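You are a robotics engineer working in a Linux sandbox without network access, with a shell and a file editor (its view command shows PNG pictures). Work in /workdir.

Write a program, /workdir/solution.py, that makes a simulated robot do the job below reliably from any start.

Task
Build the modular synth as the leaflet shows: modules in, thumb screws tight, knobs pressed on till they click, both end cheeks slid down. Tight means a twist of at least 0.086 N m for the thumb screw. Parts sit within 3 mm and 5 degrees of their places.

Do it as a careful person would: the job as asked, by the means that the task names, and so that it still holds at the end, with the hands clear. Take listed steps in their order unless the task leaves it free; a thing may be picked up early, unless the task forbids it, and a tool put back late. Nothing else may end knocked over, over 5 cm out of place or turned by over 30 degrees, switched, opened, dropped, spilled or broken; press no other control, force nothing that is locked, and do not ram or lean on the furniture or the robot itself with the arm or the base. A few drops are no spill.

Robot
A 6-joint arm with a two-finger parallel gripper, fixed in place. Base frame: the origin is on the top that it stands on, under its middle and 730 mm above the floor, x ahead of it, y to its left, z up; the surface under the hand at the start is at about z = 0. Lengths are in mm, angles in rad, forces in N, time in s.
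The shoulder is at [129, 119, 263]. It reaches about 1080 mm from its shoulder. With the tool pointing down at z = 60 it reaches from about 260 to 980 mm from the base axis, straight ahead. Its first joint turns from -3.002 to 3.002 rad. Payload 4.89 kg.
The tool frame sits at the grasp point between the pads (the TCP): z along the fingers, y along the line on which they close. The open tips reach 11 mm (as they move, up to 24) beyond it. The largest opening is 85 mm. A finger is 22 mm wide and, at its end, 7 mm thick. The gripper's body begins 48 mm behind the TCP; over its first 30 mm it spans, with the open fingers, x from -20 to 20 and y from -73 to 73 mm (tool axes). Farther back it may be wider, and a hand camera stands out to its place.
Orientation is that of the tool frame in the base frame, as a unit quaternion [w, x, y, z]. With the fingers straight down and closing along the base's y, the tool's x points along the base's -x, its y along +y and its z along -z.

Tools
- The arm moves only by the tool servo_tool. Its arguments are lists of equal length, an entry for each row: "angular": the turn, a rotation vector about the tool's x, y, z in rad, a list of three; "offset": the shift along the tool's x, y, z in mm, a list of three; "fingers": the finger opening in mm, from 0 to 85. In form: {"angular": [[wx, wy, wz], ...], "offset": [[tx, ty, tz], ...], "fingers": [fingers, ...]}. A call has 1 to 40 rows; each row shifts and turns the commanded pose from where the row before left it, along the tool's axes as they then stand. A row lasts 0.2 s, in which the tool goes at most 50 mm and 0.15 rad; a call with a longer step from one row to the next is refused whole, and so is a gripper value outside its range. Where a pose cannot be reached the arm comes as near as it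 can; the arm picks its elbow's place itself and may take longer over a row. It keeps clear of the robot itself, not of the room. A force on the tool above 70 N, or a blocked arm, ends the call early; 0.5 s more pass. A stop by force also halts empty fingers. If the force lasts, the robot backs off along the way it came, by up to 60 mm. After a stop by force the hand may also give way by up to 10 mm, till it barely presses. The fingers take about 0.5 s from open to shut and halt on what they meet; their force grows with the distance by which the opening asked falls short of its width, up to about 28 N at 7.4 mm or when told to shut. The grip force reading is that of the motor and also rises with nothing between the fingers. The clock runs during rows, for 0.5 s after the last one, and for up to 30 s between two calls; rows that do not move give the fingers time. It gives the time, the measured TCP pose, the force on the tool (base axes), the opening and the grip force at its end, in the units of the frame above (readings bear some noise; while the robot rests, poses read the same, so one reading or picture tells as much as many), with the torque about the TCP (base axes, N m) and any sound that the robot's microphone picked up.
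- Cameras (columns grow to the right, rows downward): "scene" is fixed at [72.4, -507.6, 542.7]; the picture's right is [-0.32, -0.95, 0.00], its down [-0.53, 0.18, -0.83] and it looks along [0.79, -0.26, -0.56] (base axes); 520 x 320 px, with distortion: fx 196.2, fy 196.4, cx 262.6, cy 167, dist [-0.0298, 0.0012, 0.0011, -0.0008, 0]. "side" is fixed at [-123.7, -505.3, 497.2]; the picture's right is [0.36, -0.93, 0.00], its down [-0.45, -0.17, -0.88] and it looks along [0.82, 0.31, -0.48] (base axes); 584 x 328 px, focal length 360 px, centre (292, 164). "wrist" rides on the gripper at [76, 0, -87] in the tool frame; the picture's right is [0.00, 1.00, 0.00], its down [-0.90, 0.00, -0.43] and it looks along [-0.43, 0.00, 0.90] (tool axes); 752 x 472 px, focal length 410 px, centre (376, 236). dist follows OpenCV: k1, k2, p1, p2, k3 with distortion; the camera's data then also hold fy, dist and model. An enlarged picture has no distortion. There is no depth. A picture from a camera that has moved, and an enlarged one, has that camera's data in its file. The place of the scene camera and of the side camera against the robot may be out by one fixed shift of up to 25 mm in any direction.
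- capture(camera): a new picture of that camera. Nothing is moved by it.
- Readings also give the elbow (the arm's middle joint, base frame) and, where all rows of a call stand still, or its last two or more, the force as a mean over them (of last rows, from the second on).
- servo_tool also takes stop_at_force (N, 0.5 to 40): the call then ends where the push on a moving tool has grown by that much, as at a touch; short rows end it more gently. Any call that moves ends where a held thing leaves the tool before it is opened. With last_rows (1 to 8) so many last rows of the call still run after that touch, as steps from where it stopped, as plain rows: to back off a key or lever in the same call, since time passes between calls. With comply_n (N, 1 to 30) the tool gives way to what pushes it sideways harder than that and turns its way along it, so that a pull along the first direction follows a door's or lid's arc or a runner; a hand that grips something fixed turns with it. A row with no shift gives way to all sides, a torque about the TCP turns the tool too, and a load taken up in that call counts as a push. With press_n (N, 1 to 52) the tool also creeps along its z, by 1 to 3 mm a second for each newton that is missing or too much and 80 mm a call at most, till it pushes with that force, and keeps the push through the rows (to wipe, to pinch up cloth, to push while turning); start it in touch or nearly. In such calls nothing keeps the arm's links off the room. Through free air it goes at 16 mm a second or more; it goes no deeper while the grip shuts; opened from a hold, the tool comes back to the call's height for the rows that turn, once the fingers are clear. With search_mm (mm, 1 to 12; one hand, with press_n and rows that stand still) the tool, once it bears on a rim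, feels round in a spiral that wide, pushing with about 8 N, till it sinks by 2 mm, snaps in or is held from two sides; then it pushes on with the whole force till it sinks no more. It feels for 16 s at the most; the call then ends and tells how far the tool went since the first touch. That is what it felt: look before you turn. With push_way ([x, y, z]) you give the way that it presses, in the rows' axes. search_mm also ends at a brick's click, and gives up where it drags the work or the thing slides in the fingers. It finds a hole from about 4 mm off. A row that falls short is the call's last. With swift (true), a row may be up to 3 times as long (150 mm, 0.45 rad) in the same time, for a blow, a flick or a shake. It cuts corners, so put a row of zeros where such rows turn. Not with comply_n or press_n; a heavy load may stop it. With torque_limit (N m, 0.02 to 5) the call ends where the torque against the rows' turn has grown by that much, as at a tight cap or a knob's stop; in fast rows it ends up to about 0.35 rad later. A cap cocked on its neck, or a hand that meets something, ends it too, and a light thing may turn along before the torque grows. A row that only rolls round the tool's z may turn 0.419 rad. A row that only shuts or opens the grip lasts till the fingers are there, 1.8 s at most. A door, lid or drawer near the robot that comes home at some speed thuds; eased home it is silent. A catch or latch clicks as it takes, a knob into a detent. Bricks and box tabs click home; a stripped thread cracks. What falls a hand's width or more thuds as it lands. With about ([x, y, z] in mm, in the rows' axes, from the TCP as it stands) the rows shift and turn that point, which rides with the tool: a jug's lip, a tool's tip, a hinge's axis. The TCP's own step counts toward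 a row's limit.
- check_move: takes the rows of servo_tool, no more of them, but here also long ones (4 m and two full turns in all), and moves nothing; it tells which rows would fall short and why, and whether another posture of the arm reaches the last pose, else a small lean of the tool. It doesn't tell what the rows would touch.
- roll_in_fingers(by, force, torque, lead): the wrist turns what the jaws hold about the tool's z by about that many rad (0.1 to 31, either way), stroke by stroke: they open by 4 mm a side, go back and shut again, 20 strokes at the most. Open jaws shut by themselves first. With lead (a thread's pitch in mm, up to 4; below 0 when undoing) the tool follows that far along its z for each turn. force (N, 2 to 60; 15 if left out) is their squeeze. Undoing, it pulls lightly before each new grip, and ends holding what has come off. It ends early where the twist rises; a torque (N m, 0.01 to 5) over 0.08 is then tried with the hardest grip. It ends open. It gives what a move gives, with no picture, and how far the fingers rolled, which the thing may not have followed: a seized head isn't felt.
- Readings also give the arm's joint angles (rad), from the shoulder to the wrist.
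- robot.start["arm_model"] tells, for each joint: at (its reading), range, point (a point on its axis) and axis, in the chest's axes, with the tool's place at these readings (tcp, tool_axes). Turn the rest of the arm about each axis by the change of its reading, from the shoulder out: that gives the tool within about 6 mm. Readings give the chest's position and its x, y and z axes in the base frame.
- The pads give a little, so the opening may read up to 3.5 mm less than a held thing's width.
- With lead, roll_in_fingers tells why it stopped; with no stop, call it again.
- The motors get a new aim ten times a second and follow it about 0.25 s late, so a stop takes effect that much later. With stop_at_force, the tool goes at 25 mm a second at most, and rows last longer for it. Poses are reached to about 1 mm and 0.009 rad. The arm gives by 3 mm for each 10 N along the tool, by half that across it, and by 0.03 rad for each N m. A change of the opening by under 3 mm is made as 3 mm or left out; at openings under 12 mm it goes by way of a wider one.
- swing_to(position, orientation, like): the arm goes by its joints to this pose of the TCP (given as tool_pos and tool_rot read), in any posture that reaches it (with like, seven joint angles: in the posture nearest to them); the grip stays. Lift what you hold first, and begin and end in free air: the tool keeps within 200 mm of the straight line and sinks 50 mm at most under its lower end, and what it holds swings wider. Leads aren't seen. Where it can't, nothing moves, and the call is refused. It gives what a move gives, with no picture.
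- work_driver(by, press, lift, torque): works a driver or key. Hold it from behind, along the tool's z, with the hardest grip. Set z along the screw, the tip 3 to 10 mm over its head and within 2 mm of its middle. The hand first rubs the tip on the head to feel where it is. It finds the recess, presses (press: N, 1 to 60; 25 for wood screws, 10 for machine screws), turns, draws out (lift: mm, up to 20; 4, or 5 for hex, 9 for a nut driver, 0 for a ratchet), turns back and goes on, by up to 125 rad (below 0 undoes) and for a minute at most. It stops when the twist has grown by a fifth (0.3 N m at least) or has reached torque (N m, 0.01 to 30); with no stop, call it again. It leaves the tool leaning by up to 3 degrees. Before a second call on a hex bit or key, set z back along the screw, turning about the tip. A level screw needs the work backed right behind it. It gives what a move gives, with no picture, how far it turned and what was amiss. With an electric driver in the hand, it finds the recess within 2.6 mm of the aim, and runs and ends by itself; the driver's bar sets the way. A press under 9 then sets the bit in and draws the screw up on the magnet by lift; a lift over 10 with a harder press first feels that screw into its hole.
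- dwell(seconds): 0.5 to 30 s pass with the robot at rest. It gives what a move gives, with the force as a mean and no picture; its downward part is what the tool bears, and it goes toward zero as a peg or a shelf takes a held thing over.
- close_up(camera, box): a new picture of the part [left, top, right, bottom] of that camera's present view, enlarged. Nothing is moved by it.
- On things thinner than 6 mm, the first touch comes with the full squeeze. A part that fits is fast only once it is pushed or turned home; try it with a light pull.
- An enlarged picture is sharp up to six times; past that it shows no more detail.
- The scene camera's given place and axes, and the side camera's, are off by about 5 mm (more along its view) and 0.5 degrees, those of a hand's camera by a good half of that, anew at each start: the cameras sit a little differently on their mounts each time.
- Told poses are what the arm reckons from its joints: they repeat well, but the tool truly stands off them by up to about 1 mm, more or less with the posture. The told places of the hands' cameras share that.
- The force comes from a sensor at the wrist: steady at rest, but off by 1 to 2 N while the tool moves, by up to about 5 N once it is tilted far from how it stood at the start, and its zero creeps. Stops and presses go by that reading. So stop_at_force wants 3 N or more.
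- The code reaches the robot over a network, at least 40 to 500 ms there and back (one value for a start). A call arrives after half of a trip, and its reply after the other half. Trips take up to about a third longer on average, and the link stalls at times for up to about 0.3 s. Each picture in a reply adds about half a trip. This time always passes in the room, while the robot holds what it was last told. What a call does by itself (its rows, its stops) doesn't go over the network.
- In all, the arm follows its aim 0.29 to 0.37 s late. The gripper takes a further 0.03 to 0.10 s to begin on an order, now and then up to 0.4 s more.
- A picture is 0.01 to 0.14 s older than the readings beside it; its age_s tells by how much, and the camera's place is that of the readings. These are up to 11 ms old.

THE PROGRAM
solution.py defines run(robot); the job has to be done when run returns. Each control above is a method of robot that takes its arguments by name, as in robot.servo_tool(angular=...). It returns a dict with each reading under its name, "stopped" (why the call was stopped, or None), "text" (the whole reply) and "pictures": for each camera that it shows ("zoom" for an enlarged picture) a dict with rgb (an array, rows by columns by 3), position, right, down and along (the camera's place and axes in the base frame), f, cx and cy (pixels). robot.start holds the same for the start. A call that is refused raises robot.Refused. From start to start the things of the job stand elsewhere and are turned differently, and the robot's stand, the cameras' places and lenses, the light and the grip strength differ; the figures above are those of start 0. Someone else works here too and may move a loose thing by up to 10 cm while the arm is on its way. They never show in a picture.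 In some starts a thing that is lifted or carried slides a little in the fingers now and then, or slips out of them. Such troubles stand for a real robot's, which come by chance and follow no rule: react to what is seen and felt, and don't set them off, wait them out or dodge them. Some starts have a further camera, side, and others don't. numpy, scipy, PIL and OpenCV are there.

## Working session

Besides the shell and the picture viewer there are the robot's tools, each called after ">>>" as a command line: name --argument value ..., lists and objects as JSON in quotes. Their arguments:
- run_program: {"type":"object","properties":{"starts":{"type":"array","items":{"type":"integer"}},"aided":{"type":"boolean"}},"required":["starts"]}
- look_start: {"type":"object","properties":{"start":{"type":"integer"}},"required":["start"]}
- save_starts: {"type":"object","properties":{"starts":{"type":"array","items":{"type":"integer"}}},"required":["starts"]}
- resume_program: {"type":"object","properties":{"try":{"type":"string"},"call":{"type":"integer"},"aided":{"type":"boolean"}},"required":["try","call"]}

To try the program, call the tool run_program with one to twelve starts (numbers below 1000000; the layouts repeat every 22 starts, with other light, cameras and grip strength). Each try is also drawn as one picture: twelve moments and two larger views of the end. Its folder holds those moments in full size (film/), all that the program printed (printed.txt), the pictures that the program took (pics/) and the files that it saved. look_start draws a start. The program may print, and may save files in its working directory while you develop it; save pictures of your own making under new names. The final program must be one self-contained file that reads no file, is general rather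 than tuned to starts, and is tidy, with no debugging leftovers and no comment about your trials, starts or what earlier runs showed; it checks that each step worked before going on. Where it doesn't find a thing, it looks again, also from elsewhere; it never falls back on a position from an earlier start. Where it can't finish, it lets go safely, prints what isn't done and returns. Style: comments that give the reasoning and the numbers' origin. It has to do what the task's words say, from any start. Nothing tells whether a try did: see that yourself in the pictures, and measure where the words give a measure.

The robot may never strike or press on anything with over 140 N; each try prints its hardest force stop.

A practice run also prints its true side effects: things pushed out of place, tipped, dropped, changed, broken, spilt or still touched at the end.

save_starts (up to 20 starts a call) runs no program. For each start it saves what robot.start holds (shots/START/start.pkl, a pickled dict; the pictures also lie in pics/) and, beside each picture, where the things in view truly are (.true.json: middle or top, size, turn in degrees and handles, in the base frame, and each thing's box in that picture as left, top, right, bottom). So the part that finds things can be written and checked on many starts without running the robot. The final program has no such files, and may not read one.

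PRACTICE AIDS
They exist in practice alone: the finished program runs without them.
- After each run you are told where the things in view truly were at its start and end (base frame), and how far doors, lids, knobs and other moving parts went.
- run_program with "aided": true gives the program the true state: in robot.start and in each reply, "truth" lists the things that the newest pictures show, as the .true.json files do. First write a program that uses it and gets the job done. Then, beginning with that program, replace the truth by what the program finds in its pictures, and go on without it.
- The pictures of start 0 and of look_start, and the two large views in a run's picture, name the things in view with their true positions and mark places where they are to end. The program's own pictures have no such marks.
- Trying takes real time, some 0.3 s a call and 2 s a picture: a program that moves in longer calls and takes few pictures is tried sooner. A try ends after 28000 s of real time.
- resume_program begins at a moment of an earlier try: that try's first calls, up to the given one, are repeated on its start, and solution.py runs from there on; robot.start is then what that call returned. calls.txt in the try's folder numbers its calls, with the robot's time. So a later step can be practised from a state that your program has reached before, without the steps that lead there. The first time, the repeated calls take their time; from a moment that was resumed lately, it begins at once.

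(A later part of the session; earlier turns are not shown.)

```bash
cd /workdir && cat src/40_survey.py
```

```text
# ------------------------------------------------------------------------------------------------
# Finding: colours, seen from several sides and laid on level maps, tell where to measure
# ------------------------------------------------------------------------------------------------

# A colour is a middle and a spread of Picture.tints. Taken against the table's, the two hues stay
# within a few hundredths under any light; the brightness varies with shadow and gloss.
COLOURS = {
    "table": ((0.005, 0, -0.25), (0.06, 0.115, 1.1)),
    "strip": ((0.085, -0.09, 0), (0.05, 0.09, 0.7)),
    "oscillator": ((-0.13, 0.24, 0.4), (0.08, 0.12, 0.75)),
    "filter": ((-0.11, 0.22, -1.0), (0.1, 0.14, 0.55)),
    "envelope": ((-0.07, 0.07, 0.35), (0.05, 0.09, 0.5)),
    "amplifier": ((-0.72, 0.26, -0.5), (0.4, 0.2, 0.8)),
    "cheek": ((0.15, 0, -0.7), (0.1, 0.18, 0.7)),
    "screw": ((0.13, -0.85, -0.3), (0.25, 0.5, 1.3)),
    "red knob": ((0.8, 0.15, -0.4), (0.45, 0.3, 1.0)),
    "yellow knob": ((0.08, -0.85, -0.2), (0.25, 0.5, 1.3)),
    "blue knob": ((-0.52, 0.72, -0.3), (0.3, 0.35, 1.0)),
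    "white knob": ((-0.1, 0.18, 0.25), (0.08, 0.13, 0.75)),
}

# The leaflet's order, bay by bay, with the knobs that match each module's rings.
MODULES = ("oscillator", "filter", "envelope", "amplifier")
KNOBS = ("red knob", "yellow knob", "blue knob", "white knob")
GOLDEN = ("screw", "yellow knob")

# A true part has a merit of 0.35 to 0.7. What is over FAINT is worth a closer look.
FAINT, SURE = 0.17, 0.35

# The maps cover what the arm can reach in front of it and to its right, where the work is laid out.
CELL = 2.0
MAP_X, MAP_Y = np.arange(40, 1240, CELL), np.arange(-800, 200, CELL)


def level(z, coarse=1):
    return np.stack(np.meshgrid(MAP_X[::coarse], MAP_Y[::coarse], [z]), axis=-1)[:, :, 0]


def matches(field, halves, count, is_round=False, yaws=None):
    """The best places for a patch that is high in the field and low round it: (score, x, y, yaw)."""
    size = int((np.hypot(*halves) + 14) / CELL)
    x, y = np.meshgrid(*[np.arange(-size, size + 1) * CELL] * 2)
    scores, turns = np.full(field.shape, -1.0, np.float32), np.zeros(field.shape)
    for yaw in [0.0] if is_round else np.arange(0, 180, 4) * DEG if yaws is None else yaws:
        along, across = x * np.cos(yaw) + y * np.sin(yaw), y * np.cos(yaw) - x * np.sin(yaw)
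        beyond = np.hypot(x, y) - halves[0] if is_round else np.maximum(abs(along) - halves[0], abs(across) - halves[1])
        inside, around = beyond < 0, (beyond > 3) & (beyond < 11)
        score = cv2.filter2D(field, -1, inside / inside.sum() - around / around.sum(), borderType=cv2.BORDER_CONSTANT)
        turns[score > scores] = yaw
        scores = np.maximum(scores, score)
    found = []
    for _ in range(count):
        row, column = np.unravel_index(scores.argmax(), scores.shape)
        found.append((scores[row, column], MAP_X[column], MAP_Y[row], turns[row, column]))
        cv2.circle(scores, (column, row), int(max(0.7 * max(halves), 18) / CELL), -1, -1)
    return found


class Survey:
    """Pictures from high up. Pixels that are explained are struck out, so they cannot mislead."""

    def __init__(self, pictures):
        self.pictures = pictures
        self.open = [~np.any([picture.silhouette(blind, 4) for blind in picture.blinds], axis=0)
                     for picture in pictures]
        self.struck = []
        self.wood = [picture.likeness(COLOURS["table"]) for picture in pictures]

    def strike(self, thing, margin=2):
        self.struck.append(thing)
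        for picture, mask in zip(self.pictures, self.open):
            mask &= ~picture.silhouette(thing, margin)

    def votes(self, images, points):
        """For each point, the sum of the images over the open pixels that show it, and their number."""
        both = [np.nan_to_num(picture.sample(points, np.dstack([image * mask, mask]).astype(np.float32)))
                for picture, image, mask in zip(self.pictures, images, self.open)]
        return np.moveaxis(np.sum(both, axis=0), -1, 0)

    def field(self, name, z):
        """A map of the share of views that see a colour (None: any but wood) at height z. Only true heights line up."""
        images = [picture.likeness(COLOURS[name]) if name else 1 - wood
                  for picture, wood in zip(self.pictures, self.wood)]
        yes, views = self.votes(images, level(z))
        return yes / (views + 0.3)


class Room:
    """What stands round the work: two walls, the leaflet, and whatever else is on the table."""

    def __init__(self, survey):
        yes, views = survey.votes(survey.wood, level(0))
        bare = ndimage.binary_opening(yes > 0.45 * views + 0.1, iterations=3)
        labels = ndimage.label(bare)[0]
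        bare = labels == np.bincount(labels[bare]).argmax()
        # The table stands in a corner. The floor beside it is wooden too, but seems to end nearer.
        self.far = np.percentile(np.where(bare, MAP_X, -np.inf).max(axis=1)[bare.any(axis=1)], 75)
        self.side = np.percentile(np.where(bare.T, MAP_Y, np.inf).min(axis=1)[bare.any(axis=0)], 10)
        for picture, mask in zip(survey.pictures, survey.open):
            ground = picture.ground()
            mask &= (ground[..., 0] < self.far - 3) & (ground[..., 1] > self.side + 3)
        self.leaflet = self.find_leaflet(survey)
        self.bare, self.heights = bare, np.zeros(level(0, 2).shape[:2])

    def find_leaflet(self, survey):
        """The leaflet stands with its foot near the side wall. Its lower edge runs nearly along x."""
        field = survey.field(None, 0) * (MAP_Y < self.side + LEAFLET_FOOT + 40)[:, None]
        _, x, _, _ = matches(field, (LEAFLET_HALF, LEAFLET_FOOT / 2), 1, yaws=[0.0])[0]
        # The table behind it is in shadow and may pass for a part of it, so its edges decide.
        feet = [flat(x + aside, self.side + LEAFLET_FOOT, 0) @ turn(LEAFLET_LEAN * X) for aside in (-70, 0, 70)]
        twists = [[40, 0, 0, 0, 0, 0], [0, 20, 0, 0, 0, 0], [0, 0, 0, 0, 0, 0.07]]
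        fits = [fit(Thing("leaflet", LEAFLET, foot), survey.pictures, [], twists, foot[:3, 3], 30) for foot in feet]
        leaflet = max(fits, key=lambda fitted: support(fitted, survey.pictures, []))
        base = Shape([box(span(LEAFLET_HALF), (-LEAFLET_FOOT, 0), (0, 2))])
        survey.strike(leaflet, 4)
        survey.strike(Thing("base", base, leaflet.frame @ turn(-LEAFLET_LEAN * X)), 4)
        return leaflet

    def note_clutter(self, survey):
        """Heights of what is left unexplained. Where any view sees the table through a place, it is empty."""
        yes, views = survey.votes(survey.wood, level(0))
        standing = ndimage.binary_opening((yes < 0.3) & (views > 0.9), np.ones((2, 2)))[::2, ::2]
        # A known thing's dark shadow is no clutter.
        for thing in (thing for thing in survey.struck if thing.shape is not LEAFLET):
            standing[standing] = thing.gap(level(thing.middle[2], 2)[standing]) > 10
            # The table under it will be bare once it is taken away.
            self.bare[~self.bare] = thing.gap(level(thing.middle[2])[~self.bare]) < 15
        for z in [*range(10, 60, 10), *range(60, 281, 20)]:
            self.heights[standing] = z + 12
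            standing &= survey.votes(survey.wood, level(z, 2))[0] < 0.3
        self.heights = ndimage.maximum_filter(self.heights, 5)

    def height(self, points):
        cells = np.rint((points[:, 1::-1] - (MAP_Y[0], MAP_X[0])) / (2 * CELL)).astype(int)
        return self.heights[tuple(np.clip(cells, 0, np.array(self.heights.shape) - 1).T)]


def paint(thing, pictures, others):
    """How well a thing's silhouette agrees with the patch of its colour, from 0 to 1."""
    area = coloured = both = 0.0
    steps = np.linspace(-1, 1, 26) * (thing.shape.radius + 4)
    for picture in pictures:
        sight = unit(thing.middle - picture.eye)
        across = unit(np.cross(sight, picture.camera[:3, 1]))
        grid = steps[:, None, None] * across + steps[:, None] * np.cross(sight, across)
        points = thing.middle + grid.reshape(-1, 3)
        points = points[picture.shows(points, thing, others)]
        if len(points):
            behind = points + 2 * (points - picture.eye)
            inside = thing.hides(picture.eye, behind, 0)
            # A toppled module shows its bare can rather than its panel.
            plain = thing.shape is MODULE and thing.frame[2, 2] < 0.7
            like = abs(plain - picture.likeness(COLOURS["table" if plain else thing.name], points))
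            like *= thing.hides(picture.eye, behind, 6)
            area, coloured, both = area + inside.sum(), coloured + like.sum(), both + like[inside].sum()
    return both ** 2 / max(area * coloured, 100)


def merit(thing, pictures, others):
    return support(thing, pictures, others) * paint(thing, pictures, others)


def turned_round(thing, axis=Z):
    """A thing turned by half a turn about one of its own axes, through its middle."""
    return thing.at(twisted(thing.frame, thing.middle, np.r_[0, 0, 0, np.pi * thing.frame[:3, :3] @ axis]))


def evidence(thing, pictures, others):
    """How many more of a thing's edge samples are borne out than the 0.3 that chance would bear out."""
    return (borne_out(thing, pictures, others) - 0.3).sum()


def find_skiff(survey, shape):
    """The skiff is the largest patch of anything but wood. Which end is which is left open."""
    found = []
    for score, x, y, yaw in matches(survey.field(None, 40) ** 3, (112, 69), 4):
        skiff = fit_resting(Thing("skiff", shape, flat(x, y, yaw)), survey.pictures, [], reach=18)
        found.append((score * support(skiff, survey.pictures, []), skiff))
    return best(found)[1]


def hole_depth(skiff, pictures):
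    """How much darker than the rail the holes show. The pins on the other rail are about as bright."""
    depths = []
    for picture, x in itertools.product(pictures, BAYS):
        shades = picture.sample(apply(skiff.frame, [(x + aside, HOLE_Y, RAIL_TOP) for aside in (0, -7, 7)]))
        depths.append(shades[1:].mean() - shades[0].mean())
    return np.nanmedian(depths)


def floor_at(x, y, things):
    """The height of what a small part at x, y lies on: a module's panel, the strip or the table."""
    tops = [(thing, thing.frame[2, 3] + {MODULE: PANEL_TOP, STRIP: STRIP_TOP}[thing.shape])
            for thing in things if thing.shape in (MODULE, STRIP)]
    return max((top for thing, top in tops if thing.gap(np.array([[x, y, top - 1]]))[0] < 1), default=0.0)


def small_poses(name, x, y, others):
    """The ways in which a knob or a screw can rest with its bulk at x, y, in lists of like ones."""
    shape, floor = SCREW if name == "screw" else KNOB, floor_at(x, y, others)
    ways = [[flat(x, y, yaw, floor) @ rest for yaw in np.arange(0, 360, 20 if abs(rest[2, 2]) < 0.9 else 360) * DEG]
            for [rest] in RESTS[shape]]
    holes = [other.frame @ shift((along, 0, STRIP_TOP - 10))
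             for other in others if other.shape is STRIP for along in STRIP_HOLES]
    ways += [[hole] for hole in holes if shape is SCREW and np.hypot(hole[0, 3] - x, hole[1, 3] - y) < 20]
    return [[Thing(name, shape, frame) for frame in frames] for frames in ways]


def best_of(guesses, pictures, others, reach, tries=3):
    """Fit the guesses whose colour agrees best, and return the best one with its merit."""
    guesses = sorted(guesses, key=lambda guess: -paint(guess, pictures, others))[:tries]
    fitted = [fit_resting(guess, pictures, others, reach) for guess in guesses]
    return best((merit(thing, pictures, others), thing) for thing in fitted)


def notch_evidence(cheek, picture, others):
    """How many more sight lines through the open end of a cheek's slot miss its wood than meet it.

    The slot's own edges are dark on dark, but its end cuts a plain notch into the outline.
    """
    total, eye, wood = 0.0, picture.eye, Thing("wood", SLOTTED, cheek.frame)
    for x, z in itertools.product((-7, -5.5, -4), (1.2, 2.5, 4)):
        inside = apply(cheek.frame, [(x, y, z) for y in (-16, -8, 0, 8, 16)])
        beside = apply(cheek.frame, [(x, y, z) for y in (-36, -28, 28, 36)])
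        inside = inside[picture.shows(inside, cheek, others) & ~wood.hides(eye, 2 * inside - eye, 0.8)]
        if len(inside):
            # Wood against wood differs by under 0.1, and against the table by 0.4 or more.
            contrast = np.linalg.norm(picture.sample(inside) - np.median(picture.sample(beside), axis=0), axis=1)
            total += np.nansum(np.clip(contrast / 0.25 - 1, -1, 1))
    return total


def either_end(part, pictures, others):
    """A part whose outline is the same from both ends, fitted the right way round, with its merit.

    Each picture is fitted by itself, for the arm's pose is told wrongly by up to 1 mm, anew in each.
    """
    def ends_of(thing):
        return [thing] + [turned_round(thing, axis) for axis in {MODULE: [Z], CHEEK: [Z, X, Y], KNOB: [X]}[thing.shape]]

    # Parts seldom land upside down, so it takes a few samples more to believe that.
    leads = np.array([4.0 * (end.stage == 0) for end in ends_of(part)])
    fits = []
    for picture in pictures:
        seen = fit_resting(part, [picture], others, 8)
        fits.append([fit_resting(end, [picture], others, 2) for end in ends_of(seen)])
        leads += [evidence(end, [picture], others) for end in fits[-1]]
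        if part.shape is CHEEK:
            leads += [2 * notch_evidence(end, picture, others) for end in fits[-1]]
    chosen = [ends[leads.argmax()] for ends in fits]
    return best((merit(end, [picture], others), end) for end, picture in zip(chosen, pictures))


def any_rest(module, pictures, others):
    """A module in the way of resting that its edges bear out best. Only an upright one shows its name."""
    spot = flat(*module.bulk[:2], np.arctan2(-module.frame[0, 1], module.frame[1, 1]))
    fits = [fit_resting(module.at(spot @ rest), pictures, others, 10) for rest in itertools.chain(*RESTS[MODULE])]
    seen = max(fits, key=lambda fitted: evidence(fitted, pictures, others))
    named = [Thing(name, MODULE, seen.frame) for name in (MODULES if seen.stage == 0 else [module.name])]
    return max(named, key=lambda guess: paint(guess, pictures, others))


def colour_middle(name, point, picture):
    """The middle of the patch of a part's colour that shows nearest to a point, at the point's height."""
    steps = np.stack(np.meshgrid(*[np.arange(-14.0, 15)] * 2, [0.0]), axis=-1).reshape(-1, 3)
    for _ in range(4):
        like = np.nan_to_num(picture.likeness(COLOURS[name], point + steps))
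        point = point + like @ steps / (like.sum() + 1)
    return point


def find_large(survey, name, others):
    """The best match for an upright module, cheek or strip, with its merit."""
    patches = {"cheek": (CHEEK, 35, (8, 69)), "strip": (STRIP, STRIP_TOP, (100, 18))}
    shape, z, halves = patches.get(name, (MODULE, PANEL_TOP, (25, 64)))
    guesses = [Thing(name, shape, flat(x, y, yaw)) for _, x, y, yaw in matches(survey.field(name, z) ** 2, halves, 2)]
    return best_of(guesses, survey.pictures, others, 12)


def find_toppled(survey, name, others):
    """The best match for a module or a cheek that rests in any other way, with its merit."""
    shape, found = CHEEK if name == "cheek" else MODULE, []
    for rest in itertools.chain(*RESTS[shape][1:]):
        size = np.ptp(apply(rest, shape.points), axis=0)
        field = survey.field(name if shape is CHEEK else None, 0.6 * size[2]) ** 2
        guesses = [Thing(name, shape, flat(x, y, yaw) @ rest) for _, x, y, yaw in matches(field, 0.47 * size[:2], 3)]
        found.append(best_of(guesses, survey.pictures, others, 12, tries=1))
    return best(found)


def find_small(name, x, y, pictures, others):
    """The best match for a knob or a screw near x, y. Brass and yellow differ in shape alone."""
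    ways = [guesses for name in (GOLDEN if name in GOLDEN else [name]) for guesses in small_poses(name, x, y, others)]
    return best(best_of(guesses, pictures, others, 4) for guesses in ways)


def spot_small(survey, wanted, floor, others, where=True):
    """Likely screws and knobs of the wanted kinds, with their merits, in the part of a level that is marked."""
    for name, count in collections.Counter(GOLDEN[0] if name in GOLDEN else name for name in wanted).items():
        if name in ("screw", *KNOBS):
            spots = matches(survey.field(name, floor + 9) * where, (8, 8), count + 2, True)
            yield from (find_small(name, x, y, survey.pictures, others) for score, x, y, _ in spots if score > 0.2)


def find_strays(pictures, wanted, skiff, others):
    """Screws and knobs that have fallen onto the panels. Printed rings share their colours, so only sure ones count."""
    survey, on_skiff = Survey(pictures), skiff.gap(level(RAIL_TOP).reshape(-1, 3)).reshape(len(MAP_Y), -1) < 8
    for thing in (thing for thing in others if thing.shape.flanks):
        survey.strike(thing)
    return [part for worth, part in spot_small(survey, wanted, RAIL_TOP, others, on_skiff) if worth > SURE]


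def find_parts(survey, wanted, others):
    """The strip, if there is one, and what may be the wanted parts, the likeliest first."""
    found, missing = [], []

    def known():
        return others + [part for _, part in found]

    def keep(worth, part, least):
        if worth > least:
            found.append((worth, part))
            survey.strike(part, 3)
        return worth > least

    for name in wanted:
        if name in (*MODULES, "cheek") and not keep(*find_large(survey, name, known()), SURE):
            missing.append(name)
    worth, strip = find_large(survey, "strip", known())
    strips = [strip] * bool(worth > FAINT)
    for name in missing:
        keep(*best([find_large(survey, name, known()), find_toppled(survey, name, known())]), FAINT)
    for worth, part in list(spot_small(survey, wanted, 0, known() + strips)):
        keep(worth, part, FAINT)
    for strip in strips:
        survey.strike(strip, 3)
    return next(iter(strips), None), [part for _, part in sorted(found, key=lambda pair: -pair[0])]
```

```bash
cd /workdir && cat src/50_plan.py
```

```text
# ------------------------------------------------------------------------------------------------
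# Planning: where the hand can go, and how it can hold a part both where it lies and where it belongs
# ------------------------------------------------------------------------------------------------

# Where each shape can be gripped: the middle of the grip, the axis of closing (None for any way
# across a round thing), the width, how far below that middle the pads may end, and a cost.
GRIPS = {
    MODULE: [((0, 0, 38), X, 12, (7,), 0.0), ((0, 0, 41), Y, 22, (9, 6), 0.8)],
    CHEEK: [((0, y, 49), X, 16, (8,), abs(y) / 60) for y in (-8, 8, -24, 24, -42, 42)],
    SCREW: [((0, 0, 21), None, 16, (7, 4), 0.0), ((0, 0, 12), Z, 24, (7,), 1.0)],
    KNOB: [((0, 0, 10), None, 19, (6, 4), 0.0), ((0, 0, 8.5), Z, 17, (7,), 1.0)],
}

# A module on its side is stood up by its handle's upper corner; any deeper, the fingers meet the shafts.
CORNER_GRIPS = [((x, 0, 45.5), Y, 22, (5, 4), 0.0) for x in span(3)]

PITCHES = np.array([0, 6, -6, 12, -12, 24, -24, 35, -35, 45, -45, 54, -54]) * DEG

# The robot's own base plate, and the space beside it that no camera has looked into.
BASE = Shape([box((-200, 165), span(225), (0, 110))])
STAND = Shape([*BASE.solids, box((-400, 70), (-900, 0), (0, 300))])

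# The radius of the forearm and the wrist, and the room round them. From its own parts, the robot
# keeps their middle line farther away.
BALL, BALL_ROOM, OWN_ROOM = 40.0, 12.0, 62.0

# Nothing loose is higher than the skiff with its knobs, 75 mm, wherever someone may have put it.
CLEAR_HEIGHT = 90.0

# A pose high over the middle of the table, from which every other one is easy to get to.
HUB = shift((550, -180, 330)) @ downward(-0.4)

# A place for a part: its pose, how far above that the fingers let go, the turns that do as well, and
# whether it is a seat, where the aim has to be measured and corrected.
Place = collections.namedtuple("Place", "frame let_go leeway is_seat", defaults=[False])
Grasp = collections.namedtuple("Grasp", "tool hover lifted opening width held askew")


class World:
    """All that is known to stand on the table, and the questions that a move has to ask of it."""

    def __init__(self, kinematics):
        self.kinematics = kinematics
        self.room = self.skiff = self.strip = None
        self.loose, self.filled = [], []
        # Tool poses that have failed in the present step, whatever the cause was.
        self.barred = []
        # The share of the usual room that is kept round the arm and between the fingers and a part.
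        self.caution = 1.0
        # A module has a little play in its bay, and takes its shafts and its hole along.
        self.offsets = collections.defaultdict(pose)

    @property
    def modules(self):
        return sum(seat.shape is MODULE for seat in self.filled)

    @property
    def assembly(self):
        return Thing("skiff", skiff_with(self.modules), self.skiff.frame)

    def wanted(self, seats):
        return [seat.name for seat in seats if seat not in self.filled]

    def around_assembly(self):
        return self.loose + [self.seated(seat) for seat in self.filled if seat.shape is not MODULE]

    def seated(self, seat):
        # A screw has to pass both the panel's hole and the rail's.
        offset = between(pose(), self.offsets[seat.host or seat], 0.5 if seat.shape is SCREW else 1)
        return Thing(seat.name, seat.shape, self.skiff.frame @ offset @ seat.frame)

    def place_of(self, seat):
        return Place(self.seated(seat).frame, seat.way[-1][1], spins(24 if seat.shape.flanks else 1), True)

    def things(self, but=None):
        known = [self.room and self.room.leaflet, self.skiff, self.strip, *self.loose]
        return [thing for thing in known if thing and thing is not but] + [
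            self.seated(seat) for seat in self.filled if seat is not but]

    def arm_balls(self, joints):
        """The middles of balls that stand for the upper arm, the forearm and the wrist's two elbows."""
        tool, elbow, end, across = self.kinematics.chain(joints)
        aside = self.kinematics.sideways * across
        knee, wrist = end + aside, tool[:3, 3] - self.kinematics.tool * tool[:3, 2]
        return (np.linspace(self.kinematics.shoulder, elbow, 8) + aside,
                np.array([*np.linspace(elbow, end, 8)[2:], end - 25 * across, end + 30 * unit(end - elbow)]),
                np.array([end + 60 * across, knee, knee - 25 * unit(wrist - knee), wrist, wrist - 25 * tool[:3, 2]]))

    def spare(self, tool, opening, things, held=None, ease=0.0):
        """By how much the arm, the hand and what it holds clear everything, up to 15 mm.

        The robot keeps clear of itself anyway, so on the way it may come closer to itself by ease.
        """
        joints = self.kinematics.solve(tool)
        if joints is None or any(distance(tool, bad) < 20 and angle_between(tool, bad) < 0.2 for bad in self.barred):
            return -np.inf
        hand = hand_at(round(opening))
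        points, room = apply(tool, hand.points), self.caution * hand.room
        upper, fore, wrist = self.arm_balls(joints)
        balls = np.vstack([fore, wrist])
        own = min(spatial.distance.cdist(upper, points).min() - OWN_ROOM / 2,
                  spatial.distance.cdist(fore, points).min(), BASE.gap(balls).min())
        least = min(15.0, own - OWN_ROOM + ease, (points[:, 2] - hand.floor).min())
        if held is not None:
            points = np.vstack([points, apply(tool @ held.frame, held.shape.points)])
            # A part that lies against something may slide along it as it is lifted.
            room = np.r_[room, np.full(len(held.shape.points), -0.7)]
        if self.room:
            rims = (balls[:, None] + BALL * np.array([X, -X, Y, -Y, -Z])).reshape(-1, 3)
            least = min(least, (points[:, 2] - self.room.height(points) - room).min(),
                        (rims[:, 2] - self.room.height(rims)).min())
        points, room = np.vstack([points, balls]), np.r_[room, np.full(len(balls), BALL + self.caution * BALL_ROOM)]
        near = points[:, 0] - room < STAND.high[0] + 15
        least = min(least, (STAND.gap(points[near]) - room[near]).min(initial=np.inf))
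        if self.room:
            walls = np.minimum(self.room.far - points[:, 0], points[:, 1] - self.room.side) - 3
            least = min(least, (np.minimum(walls, points[:, 2]) - room).min())
        low = points[:, 2] - room
        for thing in things:
            middle = thing.middle
            near = low < middle[2] + thing.shape.radius + 15
            near[near] = np.linalg.norm(points[near] - middle, axis=1) < thing.shape.radius + room[near] + 15
            if least >= 0 and near.any():
                least = min(least, (thing.gap(points[near]) - room[near]).min())
        return least

    def spare_along(self, poses, opening, things, held=None, ease=0.0):
        least = np.inf
        for tool in poses:
            least = min(least, self.spare(tool, opening, things, held, ease))
            if least < 0:
                break
        return least

    def sweep(self, joints, goal, step):
        """Poses at most step mm apart that take the joints evenly to a goal."""
        target = self.kinematics.solve(goal)
        for count in itertools.count(max(1, int(distance(self.kinematics.chain(joints)[0], goal) / step))):
            poses = [self.kinematics.chain(angles)[0] for angles in np.linspace(joints, target, count + 1)]
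            if all(distance(*pair) < step and angle_between(*pair) < 0.14 for pair in zip(poses, poses[1:])):
                return poses[1:-1] + [goal]

    def raised(self, tool, opening, held, height):
        """The pose straight above, with all of the hand over a height; drawn in where reach demands."""
        lowest = apply(tool, hand_at(round(opening)).points)[:, 2].min()
        if held is not None:
            lowest = min(lowest, apply(tool @ held.frame, held.shape.points)[:, 2].min())
        for inward in (0, 15, 40, 80, 140):
            above = shift(max(height - lowest, 0) * Z - inward * unit(tool[:3, 3] * (1, 1, 0))) @ tool
            if self.kinematics.solve(above) is not None:
                return above
        return None

    def route(self, tool, joints, goal, opening, held):
        """Poses that lead up, across and down to a goal without touching anything."""
        things = self.things()
        if self.kinematics.solve(goal) is None:
            raise Blocked("a pose is out of reach")
        # Where the hand starts among things, it is enough that rising makes matters no worse.
        at_start = min(self.spare(tool, opening, things, held, 5) - 1, 0)
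        for height in (CLEAR_HEIGHT, 170, 280):
            first, last = (self.raised(end, opening, held, height) for end in (tool, goal))
            if first is None or last is None:
                continue
            up, down = straight(tool, first, 30), straight(last, goal, 22)
            if (min((self.spare(row, opening, things, held, 5) for row in up), default=0) < at_start
                    or self.spare_along(down[:-1], opening, things, held, 5) < 0):
                continue
            # The way across keeps 4 mm to spare, unless one of its ends has less.
            needed = np.clip(min(self.spare(end, opening, things, held, 9) for end in (first, last)) - 1, 0, 4)
            # A slanting hand that spins would sweep its camera through the forearm; an upright one does not.
            # Near a wall, the hand has room to turn only once it is drawn in.
            for stops in ([last], [righted(last), last], [righted(first), righted(last), last], [HUB, last],
                          [drawn_in(first), drawn_in(last), last], [drawn_in(first), HUB, drawn_in(last), last]):
                starts = [self.kinematics.solve(stop) for stop in [first, *stops]]
                starts[0] = starts[0] if up else joints
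                if any(start is None for start in starts):
                    continue
                across = [row for start, stop in zip(starts, stops) for row in self.sweep(start, stop, 45)]
                halves = [between(*pair, 0.5) for pair in zip(across, across[1:])]
                if self.spare_along(across[1:-1] + halves, opening, things, held, 9) >= needed:
                    return up + across + down
        raise Blocked("there is no free way for the arm")

    def views(self, thing, away):
        """Free poses from which the camera sees a thing, clear above the fingertips, with their worth."""
        things, outward = self.things(), np.arctan2(thing.middle[1], thing.middle[0])
        others = [other for other in things if distance(other.frame, thing.frame) > 0.1]
        for aside, pitch in itertools.product(np.arange(-2.5, 2.6, 0.5), (0.05, -0.3, -0.6)):
            tool = aimed_at(thing.middle, outward + aside, pitch, away)
            if self.spare(tool, 85, things) >= 10:
                eye = apply(tool, CAMERA_AT)
                seen = in_sight(eye, thing.outline(eye)[0], thing, others).mean()
                yield tool, unit(thing.middle - eye), seen - 0.03 * abs(aside) + 0.05 * pitch

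    def ways_to(self, place, held, width, things, enough=np.inf):
        """Tool poses that set a held thing in a place, with their spare room, the best first."""
        found = []
        for tool, fall in poses_for(place, held, width):
            above = [shift(rise * Z) @ tool for rise in (0, 12, 35, 80)]
            spare = min(self.spare(tool, width, things), self.spare_along(above, width + LET_GO, things))
            # An elbow that is bent by 0.5 rad keeps 25 mm of reach in hand.
            if spare >= 0 and self.kinematics.solve(tool)[2] > 0.5 * place.is_seat:
                # A wrist near the middle of its range leaves room to correct the aim.
                found.append((min(spare, 4) - 0.4 * abs(self.kinematics.solve(tool)[5]) - fall, tool))
                if len(found) >= enough:
                    break
        return [tool for _, tool in sorted(found, key=lambda pair: -pair[0])]

    def grasps(self, part, askew, place=None):
        """The grasps that reach a part and lift it without touching anything else, the best first.

        With a place, only those that can turn the part as it has to lie there.
        """
        others, waiting = self.things(but=part), []
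        everything, extras = others + [part], (16, 10, 6, 6 * self.caution)
        for cost, tool, width, held in sorted(grips_on(part, askew), key=lambda grip: grip[0]):
            while waiting and waiting[0][0] <= cost:
                yield heapq.heappop(waiting)[2]
            if place and next(poses_for(place, held, width), None) is None:
                continue
            if self.spare(tool, width + extras[-1], others) < 0 or self.spare(tool, width, others) < 0:
                continue
            extra = next((extra for extra in extras if self.spare(tool, width + extra, everything) >= 0), None)
            if extra is None:
                continue
            back = -tool[:3, 2]
            ways = [[shift(far * way) @ tool for far in APPROACH] for way in (unit(back + Z), back, Z)]
            spare, hover = best((min(self.spare_along(way, width + extra, everything), 4), way[-1]) for way in ways)
            lifts = [[shift(UNSEAT * Z + far * way) @ tool for far in LIFT] for way in (Z, unit(back + Z), back)]
            lifted = next((lift[-1] for lift in lifts if self.spare_along(lift, width, others, held) >= 0), None)
            if spare >= 0 and lifted is not None:
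                # Neighbours may stand up to 3 mm off where they were seen, so a tight way in is a risk.
                cost += 0.25 * (4 - spare) + 0.02 * (16 - extra) + 0.1 * abs(self.kinematics.solve(tool)[5])
                heapq.heappush(waiting, (cost, id(tool), Grasp(tool, hover, lifted, width + extra, width, held, askew)))
        yield from (grasp for _, _, grasp in sorted(waiting))

    def serves(self, grasp, place, things):
        """Whether the arm can get to a grasp, and with it can set the part in a place."""
        with contextlib.suppress(Blocked):
            return (self.ways_to(place, grasp.held, grasp.width, things, enough=1)
                    and self.route(HUB, self.kinematics.solve(HUB), grasp.hover, grasp.opening, None))
        return False

    def direct_grasp(self, part, place):
        things = self.things(but=part)
        grasps = itertools.islice(self.grasps(part, False, place), 40 if part.stage == 0 else 0)
        return next((grasp for grasp in grasps if self.serves(grasp, place, things)), None)

    def any_grasps(self, part, place=None):
        return itertools.chain(self.grasps(part, False, place), self.grasps(part, True, place))

    @contextlib.contextmanager
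    def without(self, *parts):
        loose, self.loose = self.loose, [thing for thing in self.loose if thing not in parts]
        yield
        self.loose = loose

    def blockers(self, part, place):
        """The loose parts nearby without which a part could be brought nearer to its place."""
        def in_the_way(*others):
            with self.without(*others):
                return self.relay(part, place) is not None

        # The hand and its camera take up about 170 mm round a part.
        gaps = {other: other.gap(part.points).min()
                for other in self.loose if other is not part and other.name != "clutter"}
        near = sorted((other for other in gaps if gaps[other] < 170), key=gaps.get)
        if not near or not in_the_way(*near):
            return []
        return [other for other in near if in_the_way(other)] or near

    def free_spots(self, but):
        """Bare places on the table with the most room round them, where the arm works easily."""
        points = level(5, 10).reshape(-1, 3)
        # Wood farther than this from the side wall may be the floor: the table is 800 mm deep.
        bare = self.room.bare & (MAP_Y < self.room.side + 780)[:, None]
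        room = np.minimum(CELL * ndimage.distance_transform_edt(bare)[::10, ::10].ravel(), 130)
        for thing in self.things(but):
            room = np.minimum(room, thing.gap(points))
        # Near the wall the hand is cramped, and near the open edge a part that slips may roll off the table.
        outlying = np.abs(points[:, 1] - self.room.side - 480)
        awkward = np.abs(np.hypot(points[:, 0], points[:, 1]) - 620)
        worth = room - 0.15 * awkward - 0.3 * outlying
        spots = []
        for index in np.argsort(-worth)[:300]:
            if all(np.linalg.norm(points[index, :2] - spot[:2]) > 70 for spot in spots):
                spots.append(np.r_[points[index, :2], room[index]])
        return spots[:4]

    def stopovers(self, shape, rest, spots):
        """Places on the table, at the spots that have room enough, for a shape that rests in one way."""
        turns = [0] if shape.flanks and abs(rest[2, 2]) > 0.9 else [0, 1, -1, 2, -2, 3, -3, 4]
        leeway = spins(12 if shape.flanks else 1)
        # A module that is let go within 30 degrees of lying on its side comes to lie so.
        if shape is MODULE and abs(rest[2, 2]) < 0.5:
            leeway += [twisted(pose(), shape.bulk, np.r_[0, 0, 0, angle * Y]) for angle in span(17 * DEG)]
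        return [Place(flat(x, y, np.arctan2(y, x) + (4 + eighths) * np.pi / 4) @ rest, 1.0, leeway)
                for x, y, room in spots for eighths in turns if room > shape.radius + 5]

    def leads_on(self, part, place, stopover):
        """Whether a part at a stopover could be taken to its place, or else be turned to an earlier stage."""
        with self.without(part):
            part = part.at(stopover.frame)
            if part.stage == 0:
                # It will come to rest a little off, one way or the other.
                misses = np.outer((-1, 1), (3, 3, 0, 0, 0, 5 * DEG))
                return all(self.direct_grasp(part.at(twisted(part.frame, part.bulk, miss)), place) for miss in misses)
            return any(self.moves(part, part.stage - 1, [(*part.bulk[:2], np.inf)], 3))

    def moves(self, part, stage, spots, tries):
        """Pairs of a grasp and a stopover at which it can leave a part resting at a stage."""
        things = self.things(but=part)
        for rest in RESTS[part.shape][stage]:
            stopovers = self.stopovers(part.shape, rest, spots)
            grasps = list(itertools.islice(self.any_grasps(part, stopovers[0]), tries)) if stopovers else []
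            for stopover in stopovers:
                able = (grasp for grasp in grasps if self.serves(grasp, stopover, things))
                yield from ((grasp, stopover) for grasp in itertools.islice(able, 1))

    def relay(self, part, place):
        """A grasp and a stopover that bring a part as much nearer to its place as one move can, or None."""
        spots = self.free_spots(part)
        for stage in range(len(RESTS[part.shape]))[:part.stage + 1]:
            for grasp, stopover in self.moves(part, stage, spots, 12):
                if distance(stopover.frame, part.frame) > 12 and self.leads_on(part, place, stopover):
                    return grasp, stopover
        return None

    def last_resorts(self, part):
        """Places on the table for a part that is to be set down just as it hangs in the hand."""
        hanging = shift(-np.r_[part.middle[:2], part.points[:, 2].min()]) @ part.frame
        for (x, y, _), yaw in itertools.product(self.free_spots(None), np.array([0, 1, -1, 2]) * np.pi / 2):
            yield Place(flat(x, y, yaw) @ hanging, 1.0, spins(1))


CAMERA_AT = np.array([76.3, 0.0, -87.0])
# The line of sight through row 170 of the wrist picture, in tool axes; the fingertips stay below row 290.
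CLEAR_SIGHT = np.array([-np.sin(0.285), 0.0, np.cos(0.285)])
# The distances from a grasp at which the way in and the way out are checked. The last ones are their ends.
APPROACH, LIFT = (4, 9, 14, 20, 27, 35, 44, 55, 70, 85), (0, 15, 35, 70)
# A screw stands 10 mm deep in the strip, so every lift begins straight up.
UNSEAT = 13.0
# The fingers let go by opening this much more than the part's width.
LET_GO = 8.0


def aimed_at(point, yaw, pitch, away):
    """The tool pose from which the camera sees a point from so far away, clear of the fingers."""
    return shift(point) @ downward(yaw, pitch) @ shift(-CAMERA_AT - away * CLEAR_SIGHT)


def righted(tool):
    """The pose with the same TCP and the fingers swung straight down."""
    axis = np.cross(tool[:3, 2], -Z)
    return twisted(tool, tool[:3, 3], np.r_[0, 0, 0, unit(axis) * np.arccos(np.clip(-tool[2, 2], -1, 1))])


def drawn_in(tool):
    """The pose a quarter of the way to the hub, without a turn."""
    return shift((HUB - tool)[:3, 3] / 4) @ tool


def between(first, second, share):
    moved = first @ turn(share * turn_between(first, second))
    moved[:3, 3] += share * (second[:3, 3] - first[:3, 3])
    return moved


def straight(first, second, step):
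    """Poses along a straight line, without the first one; none if the two are the same."""
    rows = max(distance(first, second) / step, angle_between(first, second) / 0.12)
    count = int(np.ceil(rows - 1e-6))
    return [between(first, second, (index + 1) / count) for index in range(count)]


def poses_for(place, held, width):
    """The tool poses from which a held thing can be let go into a place, and how far it then falls."""
    hands = [hand_at(round(opening)) for opening in (width, width + LET_GO)]
    for leeway in place.leeway:
        tool = place.frame @ leeway @ inverse(held.frame)
        # Seen at less than 12 degrees, a hole in a panel shrinks to a line. Seen from on top, a screw's
        # head hides its tip.
        sight = unit(apply(tool, CAMERA_AT) - place.frame[:3, 3])
        if place.is_seat and (sight[2] < np.sin(12 * DEG) or held.shape is SCREW and tool[2, 0] > 0.25):
            continue
        # The hand slants by 57 degrees at most. A part that it has turned over may have to fall the last
        # bit, for the fingers then end lower than the part does.
        if tool[2, 2] < -0.55:
            lowest = min(apply(tool, held.points)[:, 2].min(),
                         *((apply(tool, hand.points)[:, 2] - hand.floor).min() for hand in hands))
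            if lowest > -11:
                yield shift(max(place.let_go, 0.3 - lowest) * Z) @ tool, max(-lowest, 0)


def spins(count):
    return [turn(2 * np.pi * index / count * Z) for index in range(count)]


def grip_across(part):
    """A grip like those of GRIPS across the middle of a long part, however it lies."""
    points, across = part.points[abs(part.shape.points[:, 1]) < PAD_HALF + 1], unit(np.cross(part.frame[:3, 1], Z))
    aside = points @ across
    # The pads have to reach down to the widest place on either side.
    height = min(points[side * aside > (side * aside).max() - 4, 2].mean() for side in (-1, 1))
    middle = part.middle + ((aside.min() + aside.max()) / 2 - part.middle @ across) * across
    middle[2] = height
    return apply(inverse(part.frame), middle), across @ part.frame[:3, :3], np.ptp(aside), (7, 3), 1.0


def grips_on(part, askew):
    """Every way to close the fingers on a resting part: (cost, tool pose, width, the part in the tool).

    Where room or reach runs out, a grip may be askew or off the pads' middle. The part then swings
    round to the pads, or at least is held well enough to be set down in a better place.
    """
    axes, is_round, floor = part.frame[:3, :3], bool(part.shape.flanks), part.points[:, 2].min()
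    upright = abs(axes[2, 2]) > 0.9
    swivels = (0,) if is_round and upright else (0, 12, -12, 24, -24, 36, -36) if is_round else (0, 10, -10, 20, -20)
    rolls = (0, 7, -7, 14, -14) + (21, -21) * is_round
    # Swivel and roll in degrees, and a shift along the pads in mm.
    slants = [(0, 0, 0)]
    if askew:
        slants = [*itertools.product(swivels, rolls, [0]),
                  *itertools.product(swivels, [0], (4.5, -4.5, 8, -8) * is_round)][1:]
    grips = GRIPS[part.shape]
    if not is_round and part.stage > 0 and abs(axes[2, 1]) < 0.7:
        grips = grips + [grip_across(part)] + CORNER_GRIPS * (part.shape is MODULE)
    for middle, axis, width, depths, cost in grips:
        middle, across = apply(part.frame, middle), unit(np.cross(axes[:, 2], Z)) if axis is None else axes @ axis
        if abs(across[2]) > 0.5:
            continue
        yaws = np.arctan2(across[1], across[0]) + np.array([-0.5, 0.5]) * np.pi
        yaws = np.arange(24) * np.pi / 12 if axis is None and upright else yaws
        depths = np.minimum(depths[:1] if askew else depths, middle[2] - floor - 1)
        for yaw, pitch, depth in itertools.product(yaws, PITCHES, dict.fromkeys(depths)):
            # The pad's lowest corner ends depth under the grip's middle, and at the middle's height
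            # the pad reaches equally far ahead of it and behind it.
            slope, ahead = abs(pitch) + 1e-6, heading(yaw) * (1 if pitch <= 0 else -1)
            behind = depth * np.tan(slope)
            half = (min(depth / np.tan(slope), 2 * PAD_HALF / np.cos(slope) - behind) + behind) / 2
            tips = middle + (PAD_HALF * np.cos(slope) + behind - half) * ahead + (PAD_HALF * np.sin(slope) - depth) * Z
            square = shift(tips) @ downward(yaw, pitch) @ shift(-tip_depth(width) * Z)
            # The hand rolls with a part that leans sideways.
            lean = np.cross(square[:3, 1], across) * (square[:3, 1] @ across) * (axis is not None)
            square = twisted(square, middle, np.r_[0, 0, 0, lean])
            # A lying screw is best taken at a slant, with the camera on top: a quarter turn then stands
            # it up with the hand slanting the other way, and the camera sees it from the side.
            # The more it slants now, the steeper the camera will look down on the hole.
            strain = 3 * abs(pitch - PITCHES.max()) if part.shape is SCREW and not upright else abs(pitch)
            price = cost + 0.1 * (depths[0] - depth) + 0.2 * max(-pitch, 0) + strain
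            # The camera sees both ends of a cheek only if its middle is a little to the camera's side.
            price += 0.3 * (part.shape is CHEEK and apply(inverse(square), part.middle)[0] < 0)
            for swivel, roll, aside in (slant for slant in slants if abs(slant[2]) < half - 2.5 or not slant[2]):
                shifted = shift(aside * ahead) @ square
                # The lower finger has to stay off the table.
                rise = (width / 2 + 11) * np.sin(abs(roll) * DEG)
                rise = max(rise - (middle[2] - floor - depth - 1), 0) if is_round else rise / 2
                tool = twisted(shifted, middle, np.r_[rise * Z, roll * DEG * heading(yaw)])
                tool = twisted(tool, middle, np.r_[0, 0, 0, swivel * DEG * Z])
                skew = abs(swivel) + 3 * abs(roll) + 3 * abs(aside)
                yield price + skew / 15, tool, width, part.at(inverse(shifted) @ part.frame)
```

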